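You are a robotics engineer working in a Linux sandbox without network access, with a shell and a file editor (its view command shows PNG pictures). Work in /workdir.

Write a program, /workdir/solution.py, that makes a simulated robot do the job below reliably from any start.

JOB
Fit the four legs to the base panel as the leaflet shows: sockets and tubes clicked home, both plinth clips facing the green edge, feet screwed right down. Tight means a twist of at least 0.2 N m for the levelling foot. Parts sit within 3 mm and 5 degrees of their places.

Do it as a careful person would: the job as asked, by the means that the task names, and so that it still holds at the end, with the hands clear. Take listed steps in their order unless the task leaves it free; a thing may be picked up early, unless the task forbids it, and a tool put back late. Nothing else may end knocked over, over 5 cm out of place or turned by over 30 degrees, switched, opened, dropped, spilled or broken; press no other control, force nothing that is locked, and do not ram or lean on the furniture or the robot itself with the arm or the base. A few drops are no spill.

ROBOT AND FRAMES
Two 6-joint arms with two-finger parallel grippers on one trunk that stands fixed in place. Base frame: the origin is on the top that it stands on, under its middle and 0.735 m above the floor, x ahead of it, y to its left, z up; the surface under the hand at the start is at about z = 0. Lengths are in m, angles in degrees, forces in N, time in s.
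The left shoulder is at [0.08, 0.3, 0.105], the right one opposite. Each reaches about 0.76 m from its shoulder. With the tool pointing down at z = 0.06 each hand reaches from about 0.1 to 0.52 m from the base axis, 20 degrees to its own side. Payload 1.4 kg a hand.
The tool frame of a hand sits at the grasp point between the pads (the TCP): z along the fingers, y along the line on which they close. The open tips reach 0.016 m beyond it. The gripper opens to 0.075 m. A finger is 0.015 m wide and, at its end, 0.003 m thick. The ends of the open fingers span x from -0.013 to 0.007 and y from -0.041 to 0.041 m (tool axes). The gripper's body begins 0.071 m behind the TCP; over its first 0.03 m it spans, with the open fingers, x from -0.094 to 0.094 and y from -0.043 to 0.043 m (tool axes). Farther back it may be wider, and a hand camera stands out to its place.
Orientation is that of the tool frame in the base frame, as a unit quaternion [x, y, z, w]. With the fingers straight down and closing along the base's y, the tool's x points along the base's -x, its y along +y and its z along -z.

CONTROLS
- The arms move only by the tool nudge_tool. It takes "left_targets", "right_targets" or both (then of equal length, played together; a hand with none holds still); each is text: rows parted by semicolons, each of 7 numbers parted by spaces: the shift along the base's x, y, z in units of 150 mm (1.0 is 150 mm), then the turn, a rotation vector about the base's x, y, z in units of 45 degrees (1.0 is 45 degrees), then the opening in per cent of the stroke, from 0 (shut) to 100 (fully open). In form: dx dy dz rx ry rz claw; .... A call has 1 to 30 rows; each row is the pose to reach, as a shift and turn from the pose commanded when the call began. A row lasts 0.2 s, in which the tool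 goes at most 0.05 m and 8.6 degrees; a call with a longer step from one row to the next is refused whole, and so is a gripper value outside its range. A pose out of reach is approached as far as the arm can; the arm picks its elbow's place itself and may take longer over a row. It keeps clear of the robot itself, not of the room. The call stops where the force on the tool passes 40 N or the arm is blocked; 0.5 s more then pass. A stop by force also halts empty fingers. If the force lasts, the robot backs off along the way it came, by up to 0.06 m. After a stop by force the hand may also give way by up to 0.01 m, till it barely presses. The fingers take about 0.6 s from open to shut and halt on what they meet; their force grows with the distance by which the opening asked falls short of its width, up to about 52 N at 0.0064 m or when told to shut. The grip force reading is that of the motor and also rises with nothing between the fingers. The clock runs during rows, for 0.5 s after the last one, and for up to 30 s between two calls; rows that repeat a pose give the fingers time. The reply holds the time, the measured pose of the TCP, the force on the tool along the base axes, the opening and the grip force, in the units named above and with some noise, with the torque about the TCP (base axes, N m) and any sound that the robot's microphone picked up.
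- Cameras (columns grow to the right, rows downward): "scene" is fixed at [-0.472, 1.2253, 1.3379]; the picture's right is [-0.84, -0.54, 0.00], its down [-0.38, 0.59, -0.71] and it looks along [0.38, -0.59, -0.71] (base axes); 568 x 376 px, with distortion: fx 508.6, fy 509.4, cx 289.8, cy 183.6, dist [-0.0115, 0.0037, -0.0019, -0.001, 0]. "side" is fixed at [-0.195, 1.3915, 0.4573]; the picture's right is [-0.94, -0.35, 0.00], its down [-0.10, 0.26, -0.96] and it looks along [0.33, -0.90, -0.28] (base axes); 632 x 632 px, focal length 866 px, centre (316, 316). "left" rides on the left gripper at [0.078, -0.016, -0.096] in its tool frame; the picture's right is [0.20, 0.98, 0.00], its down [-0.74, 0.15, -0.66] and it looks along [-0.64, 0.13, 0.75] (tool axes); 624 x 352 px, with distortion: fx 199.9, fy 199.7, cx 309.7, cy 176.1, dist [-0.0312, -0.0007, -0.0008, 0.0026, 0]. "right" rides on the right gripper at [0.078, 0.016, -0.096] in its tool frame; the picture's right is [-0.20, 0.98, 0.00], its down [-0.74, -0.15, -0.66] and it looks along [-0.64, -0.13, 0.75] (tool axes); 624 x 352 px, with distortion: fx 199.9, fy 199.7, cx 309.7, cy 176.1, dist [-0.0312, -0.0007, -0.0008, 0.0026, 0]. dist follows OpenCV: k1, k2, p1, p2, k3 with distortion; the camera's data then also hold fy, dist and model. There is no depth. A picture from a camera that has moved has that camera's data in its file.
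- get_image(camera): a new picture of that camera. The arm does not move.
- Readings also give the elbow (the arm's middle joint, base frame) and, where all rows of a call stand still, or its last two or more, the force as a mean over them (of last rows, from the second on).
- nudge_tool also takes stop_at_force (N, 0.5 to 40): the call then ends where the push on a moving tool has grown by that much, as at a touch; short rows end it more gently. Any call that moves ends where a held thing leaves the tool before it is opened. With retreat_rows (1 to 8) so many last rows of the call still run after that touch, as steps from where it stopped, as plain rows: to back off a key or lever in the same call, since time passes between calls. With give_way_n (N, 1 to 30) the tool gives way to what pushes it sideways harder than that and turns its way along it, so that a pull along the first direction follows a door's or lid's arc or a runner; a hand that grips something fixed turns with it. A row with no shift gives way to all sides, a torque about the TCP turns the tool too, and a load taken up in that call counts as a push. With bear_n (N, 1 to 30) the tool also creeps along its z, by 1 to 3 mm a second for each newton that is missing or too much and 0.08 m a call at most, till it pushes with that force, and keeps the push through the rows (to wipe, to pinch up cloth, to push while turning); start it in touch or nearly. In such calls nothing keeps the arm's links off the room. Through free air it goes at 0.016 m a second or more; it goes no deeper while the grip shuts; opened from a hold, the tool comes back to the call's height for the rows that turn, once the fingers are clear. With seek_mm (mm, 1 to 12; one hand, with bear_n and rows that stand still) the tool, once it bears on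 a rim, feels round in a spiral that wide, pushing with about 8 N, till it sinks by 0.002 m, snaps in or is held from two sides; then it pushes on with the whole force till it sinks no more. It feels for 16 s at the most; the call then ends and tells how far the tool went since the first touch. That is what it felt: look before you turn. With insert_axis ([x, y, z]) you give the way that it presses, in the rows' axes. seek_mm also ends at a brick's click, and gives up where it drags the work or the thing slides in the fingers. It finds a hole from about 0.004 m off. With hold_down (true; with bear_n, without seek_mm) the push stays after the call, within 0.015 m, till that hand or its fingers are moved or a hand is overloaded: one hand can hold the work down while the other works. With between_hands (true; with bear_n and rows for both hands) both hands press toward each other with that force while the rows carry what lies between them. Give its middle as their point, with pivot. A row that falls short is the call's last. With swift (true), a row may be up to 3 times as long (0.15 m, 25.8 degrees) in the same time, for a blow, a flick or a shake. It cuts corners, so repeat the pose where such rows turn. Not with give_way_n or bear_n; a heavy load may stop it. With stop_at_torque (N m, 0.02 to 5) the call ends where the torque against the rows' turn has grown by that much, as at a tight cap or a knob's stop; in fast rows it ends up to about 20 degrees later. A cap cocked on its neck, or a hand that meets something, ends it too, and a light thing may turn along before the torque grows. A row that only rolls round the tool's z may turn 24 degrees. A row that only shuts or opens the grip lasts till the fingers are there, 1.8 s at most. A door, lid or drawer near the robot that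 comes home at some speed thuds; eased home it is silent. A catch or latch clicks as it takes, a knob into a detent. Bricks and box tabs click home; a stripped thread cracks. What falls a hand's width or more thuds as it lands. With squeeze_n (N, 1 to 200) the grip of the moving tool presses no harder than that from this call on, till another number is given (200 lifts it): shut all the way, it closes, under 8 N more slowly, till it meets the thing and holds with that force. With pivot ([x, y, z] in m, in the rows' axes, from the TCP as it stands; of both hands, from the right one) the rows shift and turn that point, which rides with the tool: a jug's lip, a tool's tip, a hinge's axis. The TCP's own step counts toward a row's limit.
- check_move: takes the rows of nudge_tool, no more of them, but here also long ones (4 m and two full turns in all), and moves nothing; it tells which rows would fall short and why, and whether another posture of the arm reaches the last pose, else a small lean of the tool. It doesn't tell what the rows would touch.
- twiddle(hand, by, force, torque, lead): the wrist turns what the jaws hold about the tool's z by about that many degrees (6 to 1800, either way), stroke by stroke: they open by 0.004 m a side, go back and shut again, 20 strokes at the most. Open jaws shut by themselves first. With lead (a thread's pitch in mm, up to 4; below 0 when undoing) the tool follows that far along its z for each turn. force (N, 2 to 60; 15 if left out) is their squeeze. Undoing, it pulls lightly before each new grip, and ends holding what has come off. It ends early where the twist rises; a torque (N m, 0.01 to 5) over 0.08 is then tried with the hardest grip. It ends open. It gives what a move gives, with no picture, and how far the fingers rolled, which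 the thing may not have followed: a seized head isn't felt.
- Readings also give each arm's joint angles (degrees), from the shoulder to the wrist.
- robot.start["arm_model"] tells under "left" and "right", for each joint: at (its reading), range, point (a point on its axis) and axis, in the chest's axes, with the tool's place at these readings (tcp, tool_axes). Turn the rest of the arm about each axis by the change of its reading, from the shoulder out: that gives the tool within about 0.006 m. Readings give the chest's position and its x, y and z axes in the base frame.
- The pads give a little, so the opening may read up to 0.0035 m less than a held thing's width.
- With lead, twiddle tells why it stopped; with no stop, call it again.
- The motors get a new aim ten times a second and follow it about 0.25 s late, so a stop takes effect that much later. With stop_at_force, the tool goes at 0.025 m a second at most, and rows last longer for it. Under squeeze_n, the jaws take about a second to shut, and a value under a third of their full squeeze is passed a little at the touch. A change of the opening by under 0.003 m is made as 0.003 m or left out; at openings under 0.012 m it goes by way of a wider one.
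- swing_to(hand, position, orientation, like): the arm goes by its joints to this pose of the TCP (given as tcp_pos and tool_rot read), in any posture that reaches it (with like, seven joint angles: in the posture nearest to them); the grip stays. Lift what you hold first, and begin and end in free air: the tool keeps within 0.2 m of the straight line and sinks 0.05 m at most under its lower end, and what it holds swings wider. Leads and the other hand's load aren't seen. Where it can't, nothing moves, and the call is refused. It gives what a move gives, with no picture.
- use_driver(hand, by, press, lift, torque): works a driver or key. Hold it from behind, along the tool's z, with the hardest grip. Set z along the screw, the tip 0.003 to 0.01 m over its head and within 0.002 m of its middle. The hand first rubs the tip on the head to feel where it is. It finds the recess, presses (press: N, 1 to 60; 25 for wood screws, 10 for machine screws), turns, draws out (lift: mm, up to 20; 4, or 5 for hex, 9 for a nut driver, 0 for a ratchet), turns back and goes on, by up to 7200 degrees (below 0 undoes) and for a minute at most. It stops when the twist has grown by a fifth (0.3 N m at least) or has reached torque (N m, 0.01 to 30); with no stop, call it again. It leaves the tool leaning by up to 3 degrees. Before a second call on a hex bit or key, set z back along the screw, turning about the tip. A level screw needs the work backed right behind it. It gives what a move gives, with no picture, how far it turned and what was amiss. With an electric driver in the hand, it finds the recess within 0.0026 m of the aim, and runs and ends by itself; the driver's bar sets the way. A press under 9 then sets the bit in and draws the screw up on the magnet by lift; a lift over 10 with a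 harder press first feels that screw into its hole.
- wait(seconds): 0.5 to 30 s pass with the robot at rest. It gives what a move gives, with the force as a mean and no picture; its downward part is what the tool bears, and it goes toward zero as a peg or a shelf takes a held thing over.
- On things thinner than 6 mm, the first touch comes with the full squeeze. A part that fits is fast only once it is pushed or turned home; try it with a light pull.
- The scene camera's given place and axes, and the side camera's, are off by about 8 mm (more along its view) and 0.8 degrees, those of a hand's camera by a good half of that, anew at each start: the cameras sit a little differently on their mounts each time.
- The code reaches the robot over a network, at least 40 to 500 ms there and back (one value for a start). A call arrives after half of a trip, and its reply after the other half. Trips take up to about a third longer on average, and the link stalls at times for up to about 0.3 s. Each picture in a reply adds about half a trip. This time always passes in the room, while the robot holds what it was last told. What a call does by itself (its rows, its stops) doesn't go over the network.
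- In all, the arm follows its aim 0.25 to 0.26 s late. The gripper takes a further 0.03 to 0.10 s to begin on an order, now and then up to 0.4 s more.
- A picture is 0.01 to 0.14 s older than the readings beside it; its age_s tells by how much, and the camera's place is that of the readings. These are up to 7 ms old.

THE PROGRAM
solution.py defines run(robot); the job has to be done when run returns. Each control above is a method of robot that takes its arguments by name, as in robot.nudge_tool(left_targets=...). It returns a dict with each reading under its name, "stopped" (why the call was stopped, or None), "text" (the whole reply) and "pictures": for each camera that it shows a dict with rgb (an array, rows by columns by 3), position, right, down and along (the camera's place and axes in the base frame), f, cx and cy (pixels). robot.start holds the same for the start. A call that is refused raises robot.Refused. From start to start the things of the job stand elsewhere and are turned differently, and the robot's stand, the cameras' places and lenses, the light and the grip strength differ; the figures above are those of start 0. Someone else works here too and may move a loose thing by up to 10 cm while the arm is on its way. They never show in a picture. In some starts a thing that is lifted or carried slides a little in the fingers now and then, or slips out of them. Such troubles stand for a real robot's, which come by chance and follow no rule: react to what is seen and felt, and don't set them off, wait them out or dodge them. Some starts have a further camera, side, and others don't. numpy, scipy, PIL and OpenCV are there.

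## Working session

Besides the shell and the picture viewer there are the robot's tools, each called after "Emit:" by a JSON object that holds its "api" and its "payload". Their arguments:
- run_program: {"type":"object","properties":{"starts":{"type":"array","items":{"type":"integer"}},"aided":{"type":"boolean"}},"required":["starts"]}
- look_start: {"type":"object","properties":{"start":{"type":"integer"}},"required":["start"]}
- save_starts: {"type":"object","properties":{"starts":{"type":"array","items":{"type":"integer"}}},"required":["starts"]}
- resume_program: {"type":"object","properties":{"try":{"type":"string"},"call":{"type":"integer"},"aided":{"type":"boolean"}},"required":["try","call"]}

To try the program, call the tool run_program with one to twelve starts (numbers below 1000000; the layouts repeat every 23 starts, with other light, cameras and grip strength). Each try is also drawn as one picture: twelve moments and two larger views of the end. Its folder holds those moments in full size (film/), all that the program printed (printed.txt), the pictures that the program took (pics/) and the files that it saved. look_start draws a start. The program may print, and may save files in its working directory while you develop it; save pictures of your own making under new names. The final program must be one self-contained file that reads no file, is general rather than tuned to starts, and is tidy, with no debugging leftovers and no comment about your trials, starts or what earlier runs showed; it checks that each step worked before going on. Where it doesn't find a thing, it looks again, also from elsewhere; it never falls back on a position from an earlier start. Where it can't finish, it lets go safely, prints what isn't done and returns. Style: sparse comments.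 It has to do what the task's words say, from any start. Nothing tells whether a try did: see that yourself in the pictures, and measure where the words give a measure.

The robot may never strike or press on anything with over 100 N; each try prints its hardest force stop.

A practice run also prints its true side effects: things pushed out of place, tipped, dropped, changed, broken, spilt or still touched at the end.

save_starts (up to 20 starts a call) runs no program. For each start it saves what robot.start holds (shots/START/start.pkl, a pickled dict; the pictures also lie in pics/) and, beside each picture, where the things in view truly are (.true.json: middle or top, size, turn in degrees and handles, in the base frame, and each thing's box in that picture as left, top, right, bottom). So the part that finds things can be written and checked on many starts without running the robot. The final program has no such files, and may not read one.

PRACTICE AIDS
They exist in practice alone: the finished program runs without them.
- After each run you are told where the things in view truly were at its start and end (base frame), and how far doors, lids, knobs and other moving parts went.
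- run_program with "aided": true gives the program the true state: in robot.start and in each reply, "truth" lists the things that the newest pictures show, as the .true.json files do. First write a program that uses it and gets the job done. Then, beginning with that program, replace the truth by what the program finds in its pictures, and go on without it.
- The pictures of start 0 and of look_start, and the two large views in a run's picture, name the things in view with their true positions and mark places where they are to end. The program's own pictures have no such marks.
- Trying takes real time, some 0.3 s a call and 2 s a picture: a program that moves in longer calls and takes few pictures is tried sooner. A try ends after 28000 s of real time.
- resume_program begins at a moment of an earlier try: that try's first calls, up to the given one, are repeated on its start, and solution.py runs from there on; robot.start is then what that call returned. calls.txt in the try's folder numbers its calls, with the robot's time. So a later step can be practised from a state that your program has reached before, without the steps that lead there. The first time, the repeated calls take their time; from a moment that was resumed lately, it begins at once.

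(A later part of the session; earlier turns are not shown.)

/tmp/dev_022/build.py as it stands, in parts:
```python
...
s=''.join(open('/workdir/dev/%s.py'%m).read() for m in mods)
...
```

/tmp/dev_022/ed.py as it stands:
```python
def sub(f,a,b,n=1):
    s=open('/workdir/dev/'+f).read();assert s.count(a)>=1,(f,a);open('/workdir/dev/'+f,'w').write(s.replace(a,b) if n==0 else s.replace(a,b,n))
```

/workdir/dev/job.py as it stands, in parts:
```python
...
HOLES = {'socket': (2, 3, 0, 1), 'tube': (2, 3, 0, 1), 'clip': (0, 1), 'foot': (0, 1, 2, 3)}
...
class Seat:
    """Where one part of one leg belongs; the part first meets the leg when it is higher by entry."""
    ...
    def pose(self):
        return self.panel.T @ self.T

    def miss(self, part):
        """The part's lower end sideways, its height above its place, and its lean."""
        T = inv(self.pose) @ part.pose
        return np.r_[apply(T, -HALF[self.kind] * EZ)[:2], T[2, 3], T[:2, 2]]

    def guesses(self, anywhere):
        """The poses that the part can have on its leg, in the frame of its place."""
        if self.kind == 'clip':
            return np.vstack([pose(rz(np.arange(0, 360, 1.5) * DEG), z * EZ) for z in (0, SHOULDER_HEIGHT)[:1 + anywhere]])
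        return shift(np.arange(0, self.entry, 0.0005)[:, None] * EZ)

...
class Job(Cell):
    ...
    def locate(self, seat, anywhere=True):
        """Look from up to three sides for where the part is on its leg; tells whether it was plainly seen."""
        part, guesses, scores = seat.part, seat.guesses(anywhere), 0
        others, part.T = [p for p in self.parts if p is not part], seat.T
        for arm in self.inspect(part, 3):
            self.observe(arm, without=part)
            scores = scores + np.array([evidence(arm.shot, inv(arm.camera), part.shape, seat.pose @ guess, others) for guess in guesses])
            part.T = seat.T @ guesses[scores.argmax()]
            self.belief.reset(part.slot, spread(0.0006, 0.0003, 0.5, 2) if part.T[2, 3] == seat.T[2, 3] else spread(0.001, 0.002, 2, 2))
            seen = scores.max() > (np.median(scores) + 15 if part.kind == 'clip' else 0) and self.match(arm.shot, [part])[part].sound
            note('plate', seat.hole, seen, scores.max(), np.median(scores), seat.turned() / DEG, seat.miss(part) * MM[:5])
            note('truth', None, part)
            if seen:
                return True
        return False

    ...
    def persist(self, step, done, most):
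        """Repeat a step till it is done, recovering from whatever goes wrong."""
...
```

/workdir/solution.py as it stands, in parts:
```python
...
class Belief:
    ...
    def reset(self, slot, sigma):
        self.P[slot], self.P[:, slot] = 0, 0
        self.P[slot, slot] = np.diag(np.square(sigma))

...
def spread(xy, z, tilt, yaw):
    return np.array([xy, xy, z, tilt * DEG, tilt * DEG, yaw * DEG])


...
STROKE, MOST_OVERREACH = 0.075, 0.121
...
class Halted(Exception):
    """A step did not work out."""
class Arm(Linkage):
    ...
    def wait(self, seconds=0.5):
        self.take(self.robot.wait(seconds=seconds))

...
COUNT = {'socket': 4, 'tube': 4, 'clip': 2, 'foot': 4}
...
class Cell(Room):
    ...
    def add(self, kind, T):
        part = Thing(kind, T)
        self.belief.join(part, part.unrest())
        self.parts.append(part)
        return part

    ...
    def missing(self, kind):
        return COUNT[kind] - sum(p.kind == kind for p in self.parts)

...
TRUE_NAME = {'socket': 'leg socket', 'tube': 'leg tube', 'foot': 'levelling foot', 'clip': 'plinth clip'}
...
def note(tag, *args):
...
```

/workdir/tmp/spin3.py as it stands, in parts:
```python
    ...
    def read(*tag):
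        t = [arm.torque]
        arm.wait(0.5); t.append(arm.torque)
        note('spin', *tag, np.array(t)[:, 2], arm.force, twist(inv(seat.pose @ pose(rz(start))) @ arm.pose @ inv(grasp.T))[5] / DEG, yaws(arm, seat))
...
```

```bash
cd /workdir/dev; export OMP_NUM_THREADS=1 OPENBLAS_NUM_THREADS=1; python3 - <<'E'
from ed import sub
sub('job.py', """            part.T = seat.T @ guesses[scores.argmax()]
            self.belief.reset(part.slot, spread(0.0006, 0.0003, 0.5, 2) if part.T[2, 3] == seat.T[2, 3] else spread(0.001, 0.002, 2, 2))
""", """            part.T = seat.T @ guesses[scores.argmax()]
            resting = part.kind == 'clip' and seat.miss(part)[2] < 0.001
            self.belief.reset(part.slot, spread(0.0006, 0.0003, 0.5, 2) if resting else spread(0.001, 0.002, 2, 2))
""")
E
cat > drop.py <<'E'

DROP = dict(rng=None, rows=None, p={'socket': 0.5, 'tube': 0.25, 'clip': 0.6, 'foot': 0.5}, count=0)
_play, _fetch, _work = Arm.play, Job.fetch, Job.work


def play(self, aims, openings=None, **options):
    if self.held and DROP['rows'] is not None:
        k = DROP['rows']
        DROP['rows'] -= len(aims)
        if DROP['rows'] < 0:
            DROP['rows'], part, self.held = None, self.held, None
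            aims = (list(aims) + [aims[-1]] * 2)[:k + 3]
            _play(self, aims, [0.0] * k + [min(STROKE, self.width + 0.014)] * 3, **options)
            self.held = part
            at = part.pose
            self.wait(2.5)
            known = [p.pose[:3, 3] for p in DROP['job'].parts if p is not part and p.kind == part.kind]
            truth = self.robot.get_image(camera='scene').get('truth', [])
            new = [(t['centre'], t['yaw'], t['tilt']) for t in truth if t['name'] == TRUE_NAME[part.kind] and all(np.linalg.norm(p - t['centre']) > 0.025 for p in known)]
            note('DROP', part.kind, 'low' * self.low, at[:3, 3], at[:3, 2], '->', new)
            self.held = None
            if not self.low:
                _play(self, [self.aim] * 2, [0.0] * 2)
            else:
                _play(self, [self.aim] * 2, [0.0] * 2, squeeze_n=20)
                self.squeeze = 200
            self.held = part
            raise Halted('dropped on purpose')
    return _play(self, aims, openings, **options)


def fetch(self, seats):
    DROP['job'], DROP['rows'] = self, None
    if DROP['rng'] is None:
        DROP['rng'] = np.random.default_rng(int(abs(self.panel.T[0, 3]) * 1e7))
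    seat = seats[0]
    if not getattr(seat, 'dropped', 0) and DROP['rng'].random() < DROP['p'][seat.kind]:
        DROP['rows'] = int(DROP['rng'].integers(3, 44))
    seat.dropped = 1
    return _fetch(self, seats)


def work(self):
    if not self.seats:
        self.persist(self.survey, lambda: self.floor == 0, 6)
        self.seats = [Seat(self.panel, kind, hole) for kind, holes in HOLES.items() for hole in holes]
    dead = set()
    for seat in self.seats:
        if not seat.done and seat.hole not in dead:
            note('checkpoint', self)
            for arm in self.arms:
                arm.heard = ''
            self.seat, seat.below = seat, [s.part for s in self.seats if s.hole == seat.hole and s.done]
            try:
                self.persist(self.advance, lambda: seat.done or DROP.get('lost', 0) > 1, 20)
            except Halted as why:
                note('FAILED', seat, why)
            if not seat.done and seat.kind != 'clip':
                dead.add(seat.hole)
            DROP['lost'] = 0


_search = Job.search


def searching(self, kind):
    if DROP.get('searched' + kind, 0) < 2:
        _search(self, kind)
    if self.missing(kind):
        note('NOTFOUND', kind)
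        DROP['searched' + kind] = DROP.get('searched' + kind, 0) + 1
        if DROP['searched' + kind] >= 2:
            COUNT[kind] -= 1
            DROP['searched' + kind] = 0


def screw(self, seat):
    seat.done = True


Arm.play, Job.fetch, Job.work, Job.search, Job.screw = play, fetch, work, searching, screw
E
cat build.py; python3 build.py drop.py; python3 -c "
import ast;ast.parse(open('/workdir/solution.py').read())"
```

```text
import sys,re
mods='kin vis shapes world find arm room cell plan job'.split()
s=''.join(open('/workdir/dev/%s.py'%m).read() for m in mods)
if 'final' in sys.argv:
    s=''.join(l for l in s.splitlines(True) if not l.strip().startswith('note('))
else:
    s+=open('/workdir/dev/debug.py').read()
    for a in sys.argv[1:]:
        if a.endswith('.pkl'):
            import base64;s+='\nSTATE=%r\n'%base64.b64encode(open(a,'rb').read());continue
        s+='\n'+(open(a).read() if a.endswith('.py') else a)+'\n'
compile(s,'solution.py','exec')
open('/workdir/solution.py','w').write(s)
print(len(s.splitlines()),'lines')
2222 lines
```

Emit:
{"api": "run_program", "payload": {"starts": [22,2,3,7,13,16,17,19,20,21,14,1], "aided": true}}

```text
start 22: the program ran to its end; ended at 4174 s after 3690 calls; force stops 0; side effects: none; picture: runs/023_start22/film.png
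truly, at the start (base frame, m): plinth clip middle [0.525, 0.4, 0.009], turned -89.0 degrees; plinth clip middle [0.558, -0.257, 0.009], turned -39.0 degrees; leg socket middle [0.144, 0.332, 0.022], turned -81.0 degrees; leg tube middle [0.265, 0.397, 0.017], turned -56.0 degrees; levelling foot middle [0.469, 0.308, 0.021], turned 101.0 degrees; leg socket middle [0.114, 0.015, 0.022], turned -99.0 degrees; leg tube middle [0.187, -0.241, 0.017], turned -114.0 degrees; levelling foot middle [0.408, -0.239, 0.021], turned -113.0 degrees; leg socket middle [0.274, 0.255, 0.028], turned -112.0 degrees; leg tube middle [0.394, 0.374, 0.017], turned 171.0 degrees; levelling foot middle [0.177, 0.457, 0.021], turned 157.0 degrees; leg socket middle [0.438, -0.133, 0.022], turned -87.0 degrees; leg tube middle [0.287, -0.291, 0.017], turned -127.0 degrees; levelling foot middle [0.462, -0.346, 0.021], turned -53.0 degrees; socket block middle [0.231, 0.272, 0.009], turned -112.0 degrees; socket block middle [0.336, -0.142, 0.009], turned -87.0 degrees
truly, at the end (base frame, m): plinth clip middle [0.525, 0.4, 0.009], turned -89.0 degrees; plinth clip middle [0.558, -0.257, 0.009], turned -39.0 degrees; leg socket middle [0.144, 0.332, 0.022], turned -81.0 degrees; leg tube middle [0.265, 0.397, 0.017], turned -56.0 degrees; levelling foot middle [0.469, 0.308, 0.021], turned 101.0 degrees; leg socket middle [0.382, 0.293, 0.022], turned 134.0 degrees; leg tube middle [0.187, -0.241, 0.017], turned -114.0 degrees; levelling foot middle [0.408, -0.239, 0.021], turned -113.0 degrees; leg socket middle [0.34, 0.513, 0.022], turned -128.0 degrees; leg tube middle [0.394, 0.374, 0.017], turned 171.0 degrees; levelling foot middle [0.177, 0.457, 0.021], turned 157.0 degrees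; leg socket middle [0.62, 0.491, 0.022], turned 134.0 degrees; leg tube middle [0.287, -0.291, 0.017], turned -127.0 degrees; levelling foot middle [0.462, -0.346, 0.021], turned -53.0 degrees; long green tile middle [0.14, 0.654, 0.009], turned 0.0 degrees; grid yoke middle [0.235, -0.475, 0.022], turned -90.0 degrees
Not done: the back right socket, the back left socket, the front right socket, the front left socket, the back right tube, the back left tube, the front right tube, the front left tube, the front right clip, the front left clip, the front right foot, the front left foot, the back right foot, the back left foot

start 2: the program ran to its end; ended at 2083 s after 1234 calls; force stops 0; side effects: none; picture: runs/023_start2/film.png
truly, at the start (base frame, m): plinth clip middle [0.411, 0.32, 0.009], turned 180.0 degrees; plinth clip middle [0.451, -0.159, 0.009], turned -134.0 degrees; leg socket middle [0.101, 0.655, 0.022], turned -150.0 degrees; leg tube middle [0.247, 0.506, 0.017], turned -81.0 degrees; levelling foot middle [0.417, 0.542, 0.021], turned -34.0 degrees; leg socket middle [0.227, -0.071, 0.028], turned -99.0 degrees; leg tube middle [0.084, -0.113, 0.017], turned 32.0 degrees; levelling foot middle [0.492, -0.282, 0.021], turned 171.0 degrees; leg socket middle [0.344, 0.352, 0.022], turned -75.0 degrees; leg tube middle [0.329, 0.525, 0.017], turned -46.0 degrees; levelling foot middle [0.537, 0.547, 0.021], turned 10.0 degrees; leg socket middle [0.377, -0.078, 0.022], turned 95.0 degrees; leg tube middle [0.173, -0.238, 0.017], turned 44.0 degrees; levelling foot middle [0.334, -0.218, 0.021], turned 31.0 degrees; face plate middle [0.39, -0.425, 0.022], turned -90.0 degrees; socket block middle [0.242, 0.307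, 0.009], turned -84.0 degrees
truly, at the end (base frame, m): plinth clip middle [0.417, 0.344, 0.009], turned -175.0 degrees; plinth clip middle [0.217, 0.029, 0.059], turned -90.0 degrees; leg socket middle [0.404, 0.03, 0.028], turned 94.0 degrees; leg tube middle [0.405, 0.2, 0.077], turned 80.0 degrees; levelling foot middle [0.417, 0.542, 0.021], turned -34.0 degrees; leg socket middle [0.405, 0.2, 0.028], turned -44.0 degrees; leg tube middle [0.224, 0.03, 0.077], turned 150.0 degrees; levelling foot middle [0.224, 0.029, 0.133], turned 175.0 degrees; leg socket middle [0.224, 0.03, 0.028], turned 157.0 degrees; leg tube middle [0.419, 0.299, 0.017], turned 80.0 degrees; levelling foot middle [0.404, 0.029, 0.133], turned -111.0 degrees; leg socket middle [0.463, -0.063, 0.027], turned 32.0 degrees; leg tube middle [0.404, 0.029, 0.077], turned -146.0 degrees; levelling foot middle [0.405, 0.2, 0.133], turned 43.0 degrees; grid yoke middle [0.185, -0.425, 0.022], turned -90.0 degrees; long green tile middle [0.09, 0.704, 0.009], turned 0.0 degrees
Not done: the front left socket, the front left tube, the front left clip, the front left foot

start 3: the program ran to its end; ended at 1688 s after 1007 calls; force stops 0; side effects: none; picture: runs/023_start3/film.png
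truly, at the start (base frame, m): plinth clip middle [0.389, 0.453, 0.009], turned -23.0 degrees; plinth clip middle [0.529, -0.314, 0.009], turned 160.0 degrees; leg socket middle [0.141, 0.195, 0.022], turned 0.0 degrees; leg tube middle [0.218, 0.447, 0.017], turned -133.0 degrees; levelling foot middle [0.556, 0.361, 0.021], turned -87.0 degrees; leg socket middle [0.128, -0.126, 0.022], turned -27.0 degrees; leg tube middle [0.23, -0.34, 0.017], turned -93.0 degrees; levelling foot middle [0.459, -0.194, 0.021], turned 78.0 degrees; leg socket middle [0.412, 0.276, 0.028], turned -94.0 degrees; leg tube middle [0.352, 0.367, 0.017], turned 3.0 degrees; levelling foot middle [0.665, 0.381, 0.021], turned 33.0 degrees; leg socket middle [0.334, -0.21, 0.022], turned -101.0 degrees; leg tube middle [0.418, -0.301, 0.017], turned -92.0 degrees; levelling foot middle [0.542, -0.217, 0.021], turned 96.0 degrees; square cream tile middle [0.249, 0.654, 0.009], turned 0.0 degrees; long green tile middle [0.14, 0.654, 0.009], turned 0.0 degrees
truly, at the end (base frame, m): plinth clip middle [0.269, -0.02, 0.059], turned -92.0 degrees; plinth clip middle [0.267, 0.149, 0.093], turned -85.0 degrees; leg socket middle [0.275, 0.15, 0.028], turned -11.0 degrees; leg tube middle [0.275, 0.15, 0.077], turned -173.0 degrees; levelling foot middle [0.275, 0.15, 0.133], turned -178.0 degrees; leg socket middle [0.275, -0.02, 0.028], turned -91.0 degrees; leg tube middle [0.275, -0.02, 0.077], turned 156.0 degrees; levelling foot middle [0.275, -0.02, 0.133], turned 56.0 degrees; leg socket middle [0.455, 0.15, 0.028], turned -97.0 degrees; leg tube middle [0.455, 0.15, 0.077], turned 134.0 degrees; levelling foot middle [0.455, 0.15, 0.133], turned -41.0 degrees; leg socket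 middle [0.455, -0.02, 0.028], turned -124.0 degrees; leg tube middle [0.455, -0.02, 0.077], turned -97.0 degrees; levelling foot middle [0.455, -0.02, 0.133], turned 115.0 degrees; long green tile middle [0.14, 0.654, 0.009], turned 0.0 degrees; grid yoke middle [0.239, -0.476, 0.022], turned -89.0 degrees
Not done: the front left clip

start 7: the program ran to its end; ended at 2843 s after 1819 calls; force stops 0; side effects: none; picture: runs/023_start7/film.png
truly, at the start (base frame, m): plinth clip middle [0.444, 0.449, 0.009], turned -167.0 degrees; plinth clip middle [0.533, -0.313, 0.009], turned 99.0 degrees; leg socket middle [0.24, 0.253, 0.028], turned -83.0 degrees; leg tube middle [0.213, 0.376, 0.054], turned -62.0 degrees; levelling foot middle [0.415, 0.251, 0.021], turned -91.0 degrees; leg socket middle [0.183, -0.137, 0.022], turned -102.0 degrees; leg tube middle [0.284, -0.341, 0.017], turned 143.0 degrees; levelling foot middle [0.512, -0.155, 0.021], turned -135.0 degrees; leg socket middle [0.331, 0.264, 0.028], turned -83.0 degrees; leg tube middle [0.331, 0.461, 0.017], turned 150.0 degrees; levelling foot middle [0.131, 0.391, 0.021], turned 49.0 degrees; leg socket middle [0.334, -0.145, 0.028], turned -84.0 degrees; leg tube middle [0.26, -0.244, 0.017], turned -15.0 degrees; levelling foot middle [0.422, -0.207, 0.021], turned -84.0 degrees; socket block middle [0.285, 0.258, 0.009], turned -83.0 degrees; socket block middle [0.289, -0.149, 0.009], turned -84.0 degrees
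truly, at the end (base frame, m): plinth clip middle [0.303, 0.198, 0.027], turned -100.0 degrees; plinth clip middle [0.267, -0.02, 0.059], turned -90.0 degrees; leg socket middle [0.275, 0.15, 0.028], turned 128.0 degrees; leg tube middle [0.455, 0.149, 0.077], turned -75.0 degrees; levelling foot middle [0.275, 0.15, 0.133], turned 146.0 degrees; leg socket middle [0.454, -0.02, 0.028], turned 161.0 degrees; leg tube middle [0.454, -0.02, 0.077], turned 136.0 degrees; levelling foot middle [0.274, -0.02, 0.133], turned 151.0 degrees; leg socket middle [0.455, 0.15, 0.028], turned -92.0 degrees; leg tube middle [0.275, 0.15, 0.077], turned 78.0 degrees; levelling foot middle [0.709, 0.537, 0.025], turned 26.0 degrees; leg socket middle [0.274, -0.02, 0.028], turned -58.0 degrees; leg tube middle [0.274, -0.02, 0.077], turned 151.0 degrees; levelling foot middle [0.454, -0.02, 0.133], turned 16.0 degrees; long green tile middle [0.14, 0.654, 0.009], turned 0.0 degrees; grid yoke middle [0.235, -0.475, 0.022], turned -90.0 degrees
Not done: the front left clip, the back left foot

start 13: the program ran to its end; ended at 3539 s after 2772 calls; force stops 0; side effects: none; picture: runs/023_start13/film.png
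truly, at the start (base frame, m): plinth clip middle [0.558, 0.436, 0.009], turned -87.0 degrees; plinth clip middle [0.531, -0.238, 0.009], turned 20.0 degrees; leg socket middle [0.151, 0.234, 0.022], turned -111.0 degrees; leg tube middle [0.274, 0.364, 0.017], turned 15.0 degrees; levelling foot middle [0.152, 0.369, 0.021], turned -1.0 degrees; leg socket middle [0.134, -0.14, 0.022], turned -44.0 degrees; leg tube middle [0.219, -0.334, 0.017], turned 17.0 degrees; levelling foot middle [0.363, -0.348, 0.021], turned -87.0 degrees; leg socket middle [0.462, 0.323, 0.022], turned -69.0 degrees; leg tube middle [0.345, 0.481, 0.017], turned 99.0 degrees; levelling foot middle [0.464, 0.481, 0.021], turned -65.0 degrees; leg socket middle [0.351, -0.134, 0.028], turned -95.0 degrees; leg tube middle [0.291, -0.251, 0.017], turned -179.0 degrees; levelling foot middle [0.47, -0.146, 0.021], turned 109.0 degrees; square cream tile middle [0.249, 0.654, 0.009], turned 0.0 degrees; square cream tile middle [0.318, 0.654, 0.009], turned 0.0 degrees
truly, at the end (base frame, m): plinth clip middle [0.269, 0.15, 0.059], turned -81.0 degrees; plinth clip middle [0.269, -0.02, 0.059], turned 84.0 degrees; leg socket middle [0.275, 0.15, 0.028], turned -169.0 degrees; leg tube middle [0.455, 0.151, 0.077], turned -147.0 degrees; levelling foot middle [0.276, -0.02, 0.134], turned 68.0 degrees; leg socket middle [0.276, -0.02, 0.028], turned -33.0 degrees; leg tube middle [0.276, -0.02, 0.077], turned 151.0 degrees; levelling foot middle [0.456, -0.02, 0.133], turned -93.0 degrees; leg socket middle [0.455, 0.151, 0.028], turned -76.0 degrees; leg tube middle [0.275, 0.15, 0.077], turned -131.0 degrees; levelling foot middle [0.39, -0.287, 0.021], turned 89.0 degrees; leg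 socket middle [0.456, -0.019, 0.028], turned -59.0 degrees; leg tube middle [0.456, -0.02, 0.077], turned 141.0 degrees; levelling foot middle [0.275, 0.15, 0.134], turned -2.0 degrees; long green tile middle [0.14, 0.654, 0.009], turned 0.0 degrees; grid yoke middle [0.235, -0.475, 0.022], turned -90.0 degrees
Not done: the back right foot, the back left foot

start 16: the program ran to its end; ended at 2228 s after 1680 calls; force stops 0; side effects: none; picture: runs/023_start16/film.png
truly, at the start (base frame, m): plinth clip middle [0.458, 0.427, 0.009], turned -112.0 degrees; plinth clip middle [0.514, -0.161, 0.009], turned -113.0 degrees; leg socket middle [0.206, 0.391, 0.028], turned -87.0 degrees; leg tube middle [0.247, 0.509, 0.017], turned 162.0 degrees; levelling foot middle [0.117, 0.472, 0.021], turned 109.0 degrees; leg socket middle [0.114, -0.005, 0.022], turned -4.0 degrees; leg tube middle [0.09, -0.115, 0.017], turned -178.0 degrees; levelling foot middle [0.63, -0.147, 0.021], turned -172.0 degrees; leg socket middle [0.298, 0.397, 0.028], turned -87.0 degrees; leg tube middle [0.415, 0.566, 0.017], turned -50.0 degrees; levelling foot middle [0.598, 0.54, 0.021], turned 91.0 degrees; leg socket middle [0.424, -0.03, 0.028], turned -79.0 degrees; leg tube middle [0.243, -0.192, 0.017], turned 81.0 degrees; levelling foot middle [0.415, -0.18, 0.021], turned -39.0 degrees; face plate middle [0.44, -0.375, 0.022], turned -90.0 degrees; plate rest middle [0.36, -0.375, 0.009], turned -90.0 degrees
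truly, at the end (base frame, m): plinth clip middle [0.267, 0.08, 0.059], turned -90.0 degrees; plinth clip middle [0.451, -0.022, 0.027], turned -128.0 degrees; leg socket middle [0.454, 0.25, 0.028], turned -157.0 degrees; leg tube middle [0.274, 0.25, 0.077], turned 65.0 degrees; levelling foot middle [0.274, 0.08, 0.133], turned -89.0 degrees; leg socket middle [0.274, 0.25, 0.028], turned 36.0 degrees; leg tube middle [0.454, 0.08, 0.077], turned 173.0 degrees; levelling foot middle [0.454, 0.08, 0.133], turned -14.0 degrees; leg socket middle [0.454, 0.08, 0.028], turned -111.0 degrees; leg tube middle [0.274, 0.08, 0.077], turned -176.0 degrees; levelling foot middle [0.641, 0.659, 0.021], turned 51.0 degrees; leg socket middle [0.275, 0.08, 0.028], turned -68.0 degrees; leg tube middle [0.454, 0.25, 0.077], turned 108.0 degrees; levelling foot middle [0.274, 0.25, 0.133], turned 76.0 degrees; grid yoke middle [0.235, -0.375, 0.022], turned -90.0 degrees; socket block middle [0.251, 0.394, 0.009], turned -86.0 degrees
Not done: the front left clip, the back left foot

start 17: the program ran to its end; ended at 4178 s after 3289 calls; force stops 1, the hardest at 40 N; side effects: none; picture: runs/023_start17/film.png
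truly, at the start (base frame, m): plinth clip middle [0.504, 0.438, 0.009], turned -9.0 degrees; plinth clip middle [0.578, -0.219, 0.009], turned 165.0 degrees; leg socket middle [0.172, 0.296, 0.022], turned 119.0 degrees; leg tube middle [0.147, 0.445, 0.017], turned -161.0 degrees; levelling foot middle [0.472, 0.296, 0.021], turned 130.0 degrees; leg socket middle [0.115, -0.151, 0.022], turned -69.0 degrees; leg tube middle [0.181, -0.238, 0.017], turned -9.0 degrees; levelling foot middle [0.165, -0.027, 0.021], turned 113.0 degrees; leg socket middle [0.356, 0.287, 0.028], turned -90.0 degrees; leg tube middle [0.357, 0.448, 0.017], turned -131.0 degrees; levelling foot middle [0.631, 0.39, 0.021], turned 55.0 degrees; leg socket middle [0.353, -0.138, 0.028], turned -92.0 degrees; leg tube middle [0.378, -0.288, 0.017], turned -152.0 degrees; levelling foot middle [0.562, -0.324, 0.021], turned -38.0 degrees; socket block middle [0.31, 0.287, 0.009], turned -90.0 degrees; face plate middle [0.44, -0.475, 0.022], turned -90.0 degrees
truly, at the end (base frame, m): plinth clip middle [0.269, -0.021, 0.059], turned 90.0 degrees; plinth clip middle [0.269, 0.15, 0.059], turned -95.0 degrees; leg socket middle [0.275, 0.149, 0.028], turned 36.0 degrees; leg tube middle [0.276, -0.021, 0.077], turned 59.0 degrees; levelling foot middle [0.276, -0.021, 0.133], turned 35.0 degrees; leg socket middle [0.456, -0.02, 0.028], turned -100.0 degrees; leg tube middle [0.275, 0.149, 0.077], turned 24.0 degrees; levelling foot middle [0.275, 0.149, 0.133], turned 117.0 degrees; leg socket middle [0.455, 0.15, 0.028], turned -58.0 degrees; leg tube middle [0.455, 0.15, 0.077], turned -138.0 degrees; levelling foot middle [0.455, 0.15, 0.134], turned 40.0 degrees; leg socket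 middle [0.276, -0.021, 0.028], turned -46.0 degrees; leg tube middle [0.456, -0.02, 0.077], turned 149.0 degrees; levelling foot middle [0.456, -0.019, 0.134], turned -29.0 degrees; long green tile middle [0.14, 0.654, 0.009], turned 0.0 degrees; grid yoke middle [0.235, -0.475, 0.022], turned -90.0 degrees
Not done: the back right foot

start 19: the program ran to its end; ended at 1363 s after 971 calls; force stops 0; side effects: none; picture: runs/023_start19/film.png
truly, at the start (base frame, m): plinth clip middle [0.454, 0.536, 0.009], turned -130.0 degrees; plinth clip middle [0.55, -0.245, 0.009], turned 125.0 degrees; leg socket middle [0.184, 0.357, 0.028], turned -77.0 degrees; leg tube middle [0.235, 0.453, 0.054], turned -89.0 degrees; levelling foot middle [0.301, 0.592, 0.021], turned -57.0 degrees; leg socket middle [0.293, -0.023, 0.028], turned -105.0 degrees; leg tube middle [0.185, -0.137, 0.017], turned -72.0 degrees; levelling foot middle [0.506, -0.112, 0.021], turned 16.0 degrees; leg socket middle [0.4, 0.37, 0.022], turned 39.0 degrees; leg tube middle [0.439, 0.471, 0.017], turned -8.0 degrees; levelling foot middle [0.596, 0.482, 0.021], turned -118.0 degrees; leg socket middle [0.382, -0.046, 0.028], turned -105.0 degrees; leg tube middle [0.295, -0.184, 0.054], turned -53.0 degrees; levelling foot middle [0.421, -0.244, 0.021], turned -74.0 degrees; face plate middle [0.44, -0.375, 0.022], turned -90.0 degrees; plate rest middle [0.36, -0.375, 0.009], turned -90.0 degrees
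truly, at the end (base frame, m): plinth clip middle [0.268, 0.251, 0.059], turned -91.0 degrees; plinth clip middle [0.268, 0.081, 0.059], turned -98.0 degrees; leg socket middle [0.274, 0.25, 0.028], turned -152.0 degrees; leg tube middle [0.454, 0.251, 0.077], turned -136.0 degrees; levelling foot middle [0.274, 0.25, 0.133], turned -163.0 degrees; leg socket middle [0.275, 0.08, 0.028], turned -94.0 degrees; leg tube middle [0.274, 0.08, 0.077], turned 159.0 degrees; levelling foot middle [0.455, 0.081, 0.133], turned -41.0 degrees; leg socket middle [0.454, 0.25, 0.028], turned 3.0 degrees; leg tube middle [0.274, 0.25, 0.077], turned 146.0 degrees; levelling foot middle [0.454, 0.251, 0.133], turned -43.0 degrees; leg socket middle [0.455, 0.08, 0.028], turned -45.0 degrees; leg tube middle [0.455, 0.08, 0.077], turned 39.0 degrees; levelling foot middle [0.274, 0.08, 0.133], turned -60.0 degrees; grid yoke middle [0.235, -0.375, 0.022], turned -90.0 degrees; socket block middle [0.23, 0.367, 0.009], turned -77.0 degrees
All four legs are fitted.

start 20: the program ran to its end; ended at 1606 s after 1154 calls; force stops 1, the hardest at 40 N; side effects: none; picture: runs/023_start20/film.png
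truly, at the start (base frame, m): plinth clip middle [0.528, 0.53, 0.009], turned -14.0 degrees; plinth clip middle [0.51, -0.248, 0.009], turned -65.0 degrees; leg socket middle [0.133, 0.402, 0.022], turned -18.0 degrees; leg tube middle [0.18, 0.516, 0.017], turned -32.0 degrees; levelling foot middle [0.385, 0.485, 0.021], turned 166.0 degrees; leg socket middle [0.124, 0.055, 0.022], turned -112.0 degrees; leg tube middle [0.261, -0.15, 0.017], turned 138.0 degrees; levelling foot middle [0.61, -0.113, 0.021], turned 58.0 degrees; leg socket middle [0.444, 0.39, 0.028], turned -89.0 degrees; leg tube middle [0.282, 0.538, 0.017], turned 91.0 degrees; levelling foot middle [0.405, 0.606, 0.021], turned 161.0 degrees; leg socket middle [0.385, -0.026, 0.028], turned -91.0 degrees; leg tube middle [0.384, -0.176, 0.017], turned -52.0 degrees; levelling foot middle [0.286, -0.248, 0.021], turned -177.0 degrees; face plate middle [0.44, -0.375, 0.022], turned -90.0 degrees; plate rest middle [0.36, -0.375, 0.009], turned -90.0 degrees
truly, at the end (base frame, m): plinth clip middle [0.268, 0.25, 0.059], turned -85.0 degrees; plinth clip middle [0.267, 0.082, 0.059], turned -96.0 degrees; leg socket middle [0.274, 0.081, 0.028], turned -118.0 degrees; leg tube middle [0.274, 0.081, 0.077], turned -157.0 degrees; levelling foot middle [0.274, 0.081, 0.133], turned 41.0 degrees; leg socket middle [0.274, 0.251, 0.028], turned -60.0 degrees; leg tube middle [0.455, 0.251, 0.077], turned -118.0 degrees; levelling foot middle [0.454, 0.081, 0.133], turned 18.0 degrees; leg socket middle [0.454, 0.251, 0.028], turned -109.0 degrees; leg tube middle [0.274, 0.251, 0.077], turned -155.0 degrees; levelling foot middle [0.274, 0.251, 0.133], turned 55.0 degrees; leg socket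 middle [0.454, 0.081, 0.028], turned -36.0 degrees; leg tube middle [0.454, 0.081, 0.077], turned -87.0 degrees; levelling foot middle [0.455, 0.25, 0.133], turned 151.0 degrees; grid yoke middle [0.235, -0.375, 0.022], turned -90.0 degrees; long green tile middle [0.14, 0.754, 0.009], turned 0.0 degrees
All four legs are fitted.

start 21: the program ran to its end; ended at 1866 s after 1396 calls; force stops 0; side effects: none; picture: runs/023_start21/film.png
truly, at the start (base frame, m): plinth clip middle [0.374, 0.617, 0.009], turned -123.0 degrees; plinth clip middle [0.65, -0.194, 0.009], turned -74.0 degrees; leg socket middle [0.261, 0.366, 0.022], turned 140.0 degrees; leg tube middle [0.106, 0.501, 0.017], turned -4.0 degrees; levelling foot middle [0.16, 0.379, 0.021], turned 47.0 degrees; leg socket middle [0.167, -0.075, 0.022], turned -13.0 degrees; leg tube middle [0.155, -0.154, 0.017], turned -15.0 degrees; levelling foot middle [0.561, -0.127, 0.021], turned 98.0 degrees; leg socket middle [0.409, 0.384, 0.028], turned -82.0 degrees; leg tube middle [0.326, 0.513, 0.017], turned 34.0 degrees; levelling foot middle [0.467, 0.478, 0.021], turned -158.0 degrees; leg socket middle [0.315, -0.026, 0.028], turned -78.0 degrees; leg tube middle [0.303, -0.203, 0.017], turned -38.0 degrees; levelling foot middle [0.448, -0.117, 0.021], turned -167.0 degrees; face plate middle [0.44, -0.375, 0.022], turned -90.0 degrees; plate rest middle [0.36, -0.375, 0.009], turned -90.0 degrees
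truly, at the end (base frame, m): plinth clip middle [0.268, 0.25, 0.059], turned -90.0 degrees; plinth clip middle [0.267, 0.084, 0.06], turned -114.0 degrees; leg socket middle [0.275, 0.249, 0.028], turned 140.0 degrees; leg tube middle [0.455, 0.25, 0.077], turned -123.0 degrees; levelling foot middle [0.455, 0.25, 0.133], turned 131.0 degrees; leg socket middle [0.456, 0.08, 0.028], turned -153.0 degrees; leg tube middle [0.273, 0.081, 0.078], turned -179.0 degrees; levelling foot middle [0.271, 0.083, 0.135], turned -178.0 degrees; leg socket middle [0.455, 0.25, 0.028], turned -107.0 degrees; leg tube middle [0.275, 0.249, 0.077], turned 142.0 degrees; levelling foot middle [0.455, 0.08, 0.133], turned 110.0 degrees; leg socket middle [0.275, 0.08, 0.029], turned -67.0 degrees; leg tube middle [0.456, 0.08, 0.077], turned -71.0 degrees; levelling foot middle [0.275, 0.249, 0.133], turned 160.0 degrees; grid yoke middle [0.235, -0.375, 0.022], turned -90.0 degrees; long green tile middle [0.14, 0.754, 0.009], turned 0.0 degrees
All four legs are fitted.

start 14: the program ran to its end; ended at 1049 s after 808 calls; force stops 0; side effects: none; picture: runs/023_start14/film.png
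truly, at the start (base frame, m): plinth clip middle [0.626, 0.276, 0.009], turned -170.0 degrees; plinth clip middle [0.603, -0.284, 0.009], turned 112.0 degrees; leg socket middle [0.222, 0.164, 0.028], turned -77.0 degrees; leg tube middle [0.412, 0.281, 0.017], turned 124.0 degrees; levelling foot middle [0.215, 0.305, 0.021], turned -115.0 degrees; leg socket middle [0.115, -0.122, 0.022], turned -1.0 degrees; leg tube middle [0.203, -0.408, 0.017], turned 106.0 degrees; levelling foot middle [0.66, -0.379, 0.021], turned 43.0 degrees; leg socket middle [0.311, 0.185, 0.028], turned -77.0 degrees; leg tube middle [0.388, 0.405, 0.017], turned 146.0 degrees; levelling foot middle [0.443, 0.163, 0.021], turned 72.0 degrees; leg socket middle [0.46, -0.293, 0.028], turned -101.0 degrees; leg tube middle [0.321, -0.411, 0.017], turned 129.0 degrees; levelling foot middle [0.509, -0.391, 0.021], turned 113.0 degrees; grid yoke middle [0.235, -0.575, 0.022], turned -90.0 degrees; grid yoke middle [0.313, -0.575, 0.022], turned -90.0 degrees
truly, at the end (base frame, m): plinth clip middle [0.267, 0.051, 0.059], turned -88.0 degrees; plinth clip middle [0.267, -0.12, 0.059], turned -91.0 degrees; leg socket middle [0.454, -0.12, 0.028], turned -103.0 degrees; leg tube middle [0.275, 0.051, 0.077], turned 60.0 degrees; levelling foot middle [0.275, 0.051, 0.133], turned 113.0 degrees; leg socket middle [0.275, 0.05, 0.028], turned 33.0 degrees; leg tube middle [0.454, -0.12, 0.077], turned -94.0 degrees; levelling foot middle [0.454, -0.12, 0.133], turned 43.0 degrees; leg socket middle [0.455, 0.05, 0.028], turned -27.0 degrees; leg tube middle [0.455, 0.05, 0.077], turned -149.0 degrees; levelling foot middle [0.455, 0.05, 0.133], turned 30.0 degrees; leg socket middle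 [0.274, -0.12, 0.028], turned -66.0 degrees; leg tube middle [0.274, -0.12, 0.077], turned -70.0 degrees; levelling foot middle [0.274, -0.12, 0.133], turned 115.0 degrees; long green tile middle [0.14, 0.554, 0.009], turned 0.0 degrees; long green tile middle [0.14, 0.623, 0.009], turned 0.0 degrees
All four legs are fitted.

start 1: the program ran to its end; ended at 2428 s after 1736 calls; force stops 0; side effects: none; picture: runs/023_start1/film.png
truly, at the start (base frame, m): plinth clip middle [0.394, 0.508, 0.009], turned 115.0 degrees; plinth clip middle [0.574, -0.153, 0.009], turned 131.0 degrees; leg socket middle [0.153, 0.336, 0.022], turned -83.0 degrees; leg tube middle [0.151, 0.47, 0.017], turned -66.0 degrees; levelling foot middle [0.481, 0.347, 0.021], turned -159.0 degrees; leg socket middle [0.086, 0.061, 0.022], turned 82.0 degrees; leg tube middle [0.168, -0.192, 0.017], turned -10.0 degrees; levelling foot middle [0.407, -0.252, 0.021], turned -100.0 degrees; leg socket middle [0.391, 0.391, 0.028], turned -90.0 degrees; leg tube middle [0.302, 0.499, 0.017], turned -66.0 degrees; levelling foot middle [0.619, 0.436, 0.021], turned 129.0 degrees; leg socket middle [0.282, -0.132, 0.022], turned 89.0 degrees; leg tube middle [0.395, -0.138, 0.017], turned -151.0 degrees; levelling foot middle [0.568, -0.238, 0.021], turned -97.0 degrees; face plate middle [0.44, -0.375, 0.022], turned -90.0 degrees; plate rest middle [0.36, -0.375, 0.009], turned -90.0 degrees
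truly, at the end (base frame, m): plinth clip middle [0.394, 0.508, 0.009], turned 115.0 degrees; plinth clip middle [0.267, 0.081, 0.059], turned 90.0 degrees; leg socket middle [0.274, 0.25, 0.028], turned -55.0 degrees; leg tube middle [0.532, 0.209, 0.027], turned -34.0 degrees; levelling foot middle [0.535, 0.222, 0.069], turned 148.0 degrees; leg socket middle [0.274, 0.08, 0.028], turned 16.0 degrees; leg tube middle [0.455, 0.251, 0.077], turned -133.0 degrees; levelling foot middle [0.274, 0.08, 0.133], turned -87.0 degrees; leg socket middle [0.455, 0.25, 0.028], turned -108.0 degrees; leg tube middle [0.274, 0.08, 0.077], turned 179.0 degrees; levelling foot middle [0.455, 0.251, 0.134], turned 91.0 degrees; leg socket middle [0.477, 0.137, 0.048], turned 138.0 degrees; leg tube middle [0.504, 0.176, 0.058], turned 136.0 degrees; levelling foot middle [0.446, 0.063, 0.039], turned -35.0 degrees; grid yoke middle [0.235, -0.375, 0.022], turned -90.0 degrees; long green tile middle [0.14, 0.754, 0.009], turned 0.0 degrees
Not done: the front left tube, the front left clip, the front left foot, the back right foot
```

```bash
cd /workdir/runs; for s in 22 2 3 7 13 16 17 19 20 21 14 1; do echo "== $s"; grep "DROP\|FAILED\|NOTFOUND\|crash\|shove" 023_start$s/notes.txt | cut -c1-170 | head -24; done
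```

```text
== 22
155 #100 DROP socket low [0.458 -0.021 0.03] [0.018 0.001 1.0] -> [([0.454, -0.017, 0.035], 15.0, 8)]
1442 #1284 FAILED the back right socket gave up on the back right socket
2076 #1819 FAILED the back left socket gave up on the back left socket
3478 #3075 FAILED the front right socket the socket does not go in
4152 #3676 FAILED the front left socket the socket does not go in
== 2
291 #174 DROP socket  [0.262 0.006 0.1] [0.162 -0.037 0.986] -> [([0.413, -0.12, 0.026], -41.0, 105)]
372 #219 shove 1.031 right [0.387 -0.161 0.041] [0.402 -0.104 0.041]
410 #234 shove 4.083 left [0.429 -0.047 0.043] [0.388 -0.089 0.043]
472 #258 shove 0.5449 left [0.335 -0.139 0.03] [0.376 -0.097 0.03]
527 #276 shove 2.078 right [0.348 -0.073 0.042] [0.405 -0.088 0.042]
587 #297 shove 0.7992 left [0.381 -0.075 0.043] [0.438 -0.09 0.043]
643 #316 shove 3.342 right [0.49 -0.14 0.041] [0.449 -0.098 0.041]
675 #331 shove 8.725 left [0.454 -0.02 0.043] [0.439 -0.077 0.043]
733 #354 shove 3.309 right [0.474 -0.15 0.037] [0.432 -0.108 0.037]
955 #450 FAILED the front left socket gave up on the front left socket
1011 #483 DROP tube low [0.398 0.028 0.106] [-0.026 0.017 1.0] -> [([0.405, 0.029, 0.078], -78.0, 1)]
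1413 #775 DROP tube  [0.394 0.215 0.159] [-0.072 -0.152 0.986] -> [([0.419, 0.299, 0.017], 80.0, 90)]
== 3
240 #140 DROP socket low [0.457 0.153 0.045] [-0.002 -0.006 1.0] -> [([0.456, 0.149, 0.038], -93.0, 2)]
416 #255 DROP socket low [0.272 0.152 0.029] [0.009 -0.009 1.0] -> [([0.275, 0.15, 0.034], -10.0, 1)]
1016 #612 DROP clip low [0.273 0.151 0.141] [0.001 0.01 1.0] -> [([0.267, 0.149, 0.093], -85.0, 9)]
1197 #712 NOTFOUND clip
1344 #794 NOTFOUND clip
1366 #806 FAILED the front left clip gave up on the front left clip
1413 #837 DROP foot low [0.275 -0.018 0.136] [0.018 0.005 1.0] -> [([0.274, -0.02, 0.134], -179.0, 0)]
== 7
165 #95 DROP socket low [0.462 -0.019 0.048] [-0.006 0.006 1.0] -> [([0.455, -0.02, 0.039], 151.0, 1)]
319 #212 DROP socket  [0.46 0.151 0.059] [0.009 -0.002 1.0] -> [([0.401, 0.2, 0.04], -73.0, 33)]
1020 #721 DROP tube low [0.457 0.151 0.083] [0.029 -0.021 0.999] -> [([0.454, 0.15, 0.078], -85.0, 0)]
1102 #780 DROP tube  [0.3 -0.205 0.082] [0.873 0.005 0.488] -> [([0.263, -0.224, 0.017], 81.0, 90)]
1416 #989 DROP clip  [0.28 0.15 0.163] [0.005 -0.002 1.0] -> [([0.303, 0.198, 0.027], -101.0, 17)]
1577 #1087 NOTFOUND clip
1716 #1169 NOTFOUND clip
1737 #1181 FAILED the front left clip no clip was found
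1764 #1200 DROP foot  [0.357 -0.09 0.178] [-0.101 -0.033 0.994] -> []
2233 #1487 DROP foot  [0.459 0.152 0.17] [0.01 -0.004 1.0] -> [([0.486, 0.452, 0.026], 105.0, 74)]
2298 #1533 shove 8.241 left [0.497 0.404 0.025] [0.481 0.461 0.025]
2337 #1553 shove 28.62 left [0.484 0.435 0.031] [0.469 0.492 0.031]
2368 #1568 shove 6.26 left [0.413 0.515 0.026] [0.47 0.531 0.026]
2401 #1584 shove 28.31 left [0.441 0.519 0.022] [0.498 0.534 0.022]
2435 #1604 shove 7.921 left [0.481 0.584 0.045] [0.523 0.542 0.045]
2464 #1620 shove 4.032 left [0.499 0.508 0.024] [0.556 0.523 0.024]
2498 #1640 shove 7.794 left [0.522 0.514 0.025] [0.579 0.53 0.025]
2533 #1658 shove 5.789 left [0.539 0.523 0.019] [0.596 0.538 0.019]
2573 #1678 shove 5.742 left [0.556 0.562 0.039] [0.613 0.547 0.039]
2610 #1698 shove 7.208 left [0.586 0.516 0.026] [0.643 0.531 0.026]
2642 #1716 shove 5.005 left [0.607 0.55 0.021] [0.664 0.534 0.021]
2684 #1735 shove 6.633 left [0.673 0.574 0.036] [0.688 0.517 0.036]
2722 #1756 shove 29.42 left [0.71 0.463 0.041] [0.695 0.52 0.041]
2766 #1777 shove 6.259 left [0.674 0.596 0.035] [0.69 0.539 0.035]
== 13
135 #79 DROP socket low [0.456 -0.025 0.045] [0.008 0.003 1.0] -> [([0.458, -0.021, 0.038], -46.0, 8)]
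327 #223 DROP socket low [0.276 0.147 0.031] [0.007 -0.003 1.0] -> [([0.275, 0.149, 0.034], -162.0, 2)]
625 #423 DROP tube  [0.272 0.148 0.124] [0.02 -0.013 1.0] -> [([0.276, 0.159, 0.104], -133.0, 20)]
833 #600 DROP clip  [0.274 -0.022 0.157] [0.011 0.008 1.0] -> [([0.097, -0.079, 0.009], -173.0, 180)]
1046 #743 DROP clip low [0.276 0.148 0.111] [0.005 -0.005 1.0] -> [([0.268, 0.148, 0.059], -82.0, 1)]
1239 #866 DROP foot  [0.346 -0.077 0.182] [-0.084 -0.05 0.995] -> [([0.479, -0.111, 0.021], 56.0, 180)]
1347 #936 DROP foot  [0.274 0.147 0.175] [0.005 -0.003 1.0] -> [([0.411, 0.193, 0.039], -80.0, 180)]
1428 #992 shove 1.154 left [0.249 -0.196 0.022] [0.264 -0.253 0.022]
1631 #1127 DROP foot low [0.454 -0.023 0.154] [0.008 0.006 1.0] -> [([0.454, -0.02, 0.134], -11.0, 0)]
1822 #1250 NOTFOUND foot
1822 #1250 shove 2.956 left [0.217 -0.218 0.02] [0.274 -0.233 0.02]
2000 #1342 NOTFOUND foot
3240 #2500 FAILED the back right foot gave up on the back right foot
3522 #2759 FAILED the back left foot gave up on the back left foot
== 16
131 #90 DROP socket low [0.452 0.075 0.051] [-0.017 0.003 1.0] -> [([0.453, 0.08, 0.038], -116.0, 6)]
247 #199 DROP socket low [0.448 0.246 0.054] [-0.004 0.0 1.0] -> [([0.439, 0.25, 0.04], -140.0, 28)]
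374 #301 DROP socket low [0.267 0.08 0.046] [-0.023 -0.008 1.0] -> [([0.272, 0.075, 0.038], -71.0, 15)]
534 #441 DROP socket low [0.266 0.249 0.029] [0.005 -0.004 1.0] -> [([0.273, 0.25, 0.032], 37.0, 4)]
776 #622 DROP tube low [0.267 0.076 0.095] [0.002 0.0 1.0] -> [([0.264, 0.071, 0.095], 60.0, 16)]
963 #768 NOTFOUND tube
1301 #1037 DROP clip  [0.352 0.032 0.164] [-0.05 -0.048 0.998] -> [([0.451, -0.022, 0.027], -128.0, 0)]
1458 #1136 NOTFOUND clip
1661 #1281 NOTFOUND clip
1687 #1301 FAILED the front left clip gave up on the front left clip
1763 #1364 DROP foot  [0.401 -0.089 0.101] [0.135 -0.055 0.989] -> [([0.348, -0.191, 0.026], 29.0, 74)]
1867 #1448 DROP foot  [0.53 -0.049 0.264] [-0.181 -0.096 0.979] -> [([0.621, -0.12, 0.026], -179.0, 74)]
2035 #1566 shove 4.869 left [0.687 0.548 0.017] [0.645 0.59 0.017]
2091 #1603 shove 27.45 left [0.674 0.583 0.03] [0.632 0.625 0.03]
2145 #1629 shove 29.33 left [0.666 0.638 0.021] [0.609 0.654 0.021]
2172 #1650 shove 7.683 left [0.589 0.719 0.032] [0.604 0.662 0.032]
2225 #1678 FAILED the back left foot gave up on the back left foot
== 17
129 #80 DROP socket  [0.432 -0.061 0.075] [-0.017 -0.018 1.0] -> [([0.354, -0.137, 0.028], -91.0, 0)]
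279 #169 DROP socket low [0.355 0.287 0.057] [0.009 -0.006 1.0] -> [([0.355, 0.286, 0.028], -90.0, 0)]
478 #317 DROP socket low [0.277 0.149 0.031] [-0.001 0.01 1.0] -> [([0.275, 0.149, 0.035], 32.0, 2)]
575 #400 DROP tube low [0.458 -0.018 0.107] [-0.004 -0.003 1.0] -> [([0.455, -0.02, 0.078], -89.0, 0)]
957 #704 DROP tube low [0.28 -0.021 0.108] [-0.003 0.013 1.0] -> [([0.269, -0.006, 0.095], -51.0, 18)]
1138 #826 NOTFOUND tube
1697 #1273 shove 16.93 right [0.251 -0.094 0.027] [0.209 -0.052 0.027]
1748 #1294 shove 20.8 right [0.243 -0.093 0.025] [0.202 -0.052 0.025]
1793 #1314 shove 16.84 right [0.253 -0.093 0.027] [0.211 -0.051 0.027]
1970 #1416 shove 17.5 right [0.251 -0.094 0.027] [0.21 -0.052 0.027]
2026 #1441 shove 17.07 right [0.246 -0.093 0.027] [0.205 -0.052 0.027]
2249 #1595 DROP clip  [0.275 -0.021 0.155] [0.017 -0.019 1.0] -> [([0.232, 0.104, 0.027], -144.0, 180)]
2468 #1744 DROP clip low [0.276 0.148 0.115] [0.01 0.032 0.999] -> [([0.268, 0.15, 0.059], -96.0, 0)]
2584 #1827 DROP foot low [0.277 0.151 0.138] [0.009 -0.009 1.0] -> [([0.274, 0.15, 0.134], -135.0, 0)]
2656 #1882 DROP foot low [0.459 -0.018 0.154] [-0.003 0.008 1.0] -> [([0.455, -0.02, 0.134], 36.0, 0)]
4064 #3184 FAILED the back right foot gave up on the back right foot
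== 19
202 #137 DROP socket low [0.457 0.253 0.038] [0.012 -0.013 1.0] -> [([0.455, 0.249, 0.038], 17.0, 2)]
764 #555 DROP clip low [0.276 0.083 0.119] [-0.001 0.025 1.0] -> [([0.267, 0.081, 0.09], -94.0, 7)]
979 #712 DROP foot  [0.558 0.316 0.256] [-0.167 0.062 0.984] -> [([0.669, 0.575, 0.021], -29.0, 180)]
1194 #857 DROP foot  [0.413 0.589 0.063] [-0.727 0.425 -0.539] -> []
== 20
141 #90 DROP socket low [0.451 0.076 0.027] [0.016 -0.004 1.0] -> [([0.455, 0.078, 0.034], -36.0, 5)]
236 #173 DROP socket low [0.456 0.246 0.037] [0.021 -0.005 1.0] -> [([0.455, 0.25, 0.038], -115.0, 2)]
350 #269 DROP socket low [0.276 0.249 0.031] [0.007 0.001 1.0] -> [([0.275, 0.251, 0.034], -60.0, 0)]
752 #557 DROP clip  [0.269 0.077 0.165] [0.004 -0.001 1.0] -> [([0.367, -0.089, 0.009], -19.0, 0)]
1156 #837 DROP clip low [0.276 0.249 0.127] [0.009 0.001 1.0] -> [([0.268, 0.25, 0.059], -84.0, 0)]
1284 #922 DROP foot  [0.325 -0.173 0.119] [-0.027 0.01 1.0] -> [([0.212, -0.273, 0.021], 33.0, 180)]
== 21
148 #94 DROP socket low [0.455 0.08 0.045] [0.003 0.007 1.0] -> [([0.456, 0.08, 0.038], -161.0, 2)]
475 #393 DROP socket low [0.274 0.082 0.047] [-0.006 -0.004 1.0] -> [([0.275, 0.08, 0.038], -60.0, 1)]
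553 #454 DROP socket low [0.277 0.25 0.046] [-0.01 0.005 1.0] -> [([0.271, 0.251, 0.038], 134.0, 8)]
785 #625 DROP tube low [0.153 -0.154 0.047] [0.967 -0.255 0.0] -> [([0.157, -0.15, 0.017], 75.0, 90)]
958 #739 DROP tube  [0.364 0.166 0.096] [0.02 1.0 -0.022] -> [([0.384, 0.225, 0.035], -15.0, 90)]
1077 #820 DROP clip  [0.308 0.047 0.281] [-0.043 -0.242 0.969] -> [([0.338, 0.07, 0.027], -69.0, 0)]
1289 #979 DROP foot  [0.264 0.089 0.21] [-0.102 0.031 0.994] -> []
== 14
201 #139 DROP socket low [0.466 0.053 0.039] [0.004 0.007 1.0] -> [([0.455, 0.05, 0.038], -150.0, 0)]
923 #710 DROP foot  [0.431 -0.126 0.275] [-0.189 -0.033 0.982] -> [([0.395, -0.092, 0.039], 46.0, 0)]
== 1
325 #233 DROP socket low [0.274 0.25 0.039] [0.013 -0.005 1.0] -> [([0.272, 0.249, 0.038], -57.0, 13)]
499 #362 DROP tube low [0.454 0.25 0.109] [-0.018 0.0 1.0] -> [([0.478, 0.202, 0.053], -87.0, 115)]
632 #461 NOTFOUND tube
1169 #861 NOTFOUND tube
1191 #877 FAILED the front left tube gave up on the front left tube
1219 #895 DROP clip  [0.275 0.076 0.154] [0.015 0.025 1.0] -> [([0.31, -0.121, 0.009], 108.0, 180)]
1454 #1064 DROP foot low [0.454 0.079 0.154] [0.003 -0.013 1.0] -> [([0.455, 0.079, 0.134], -125.0, 0)]
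1676 #1249 NOTFOUND foot
1901 #1400 NOTFOUND foot
1901 #1400 shove 0.9108 left [0.57 0.43 0.021] [0.627 0.445 0.021]
2027 #1487 NOTFOUND foot
2145 #1567 NOTFOUND foot
2145 #1567 shove 5.879 left [0.602 0.421 0.024] [0.659 0.436 0.024]
2398 #1713 FAILED the back right foot gave up on the back right foot
```

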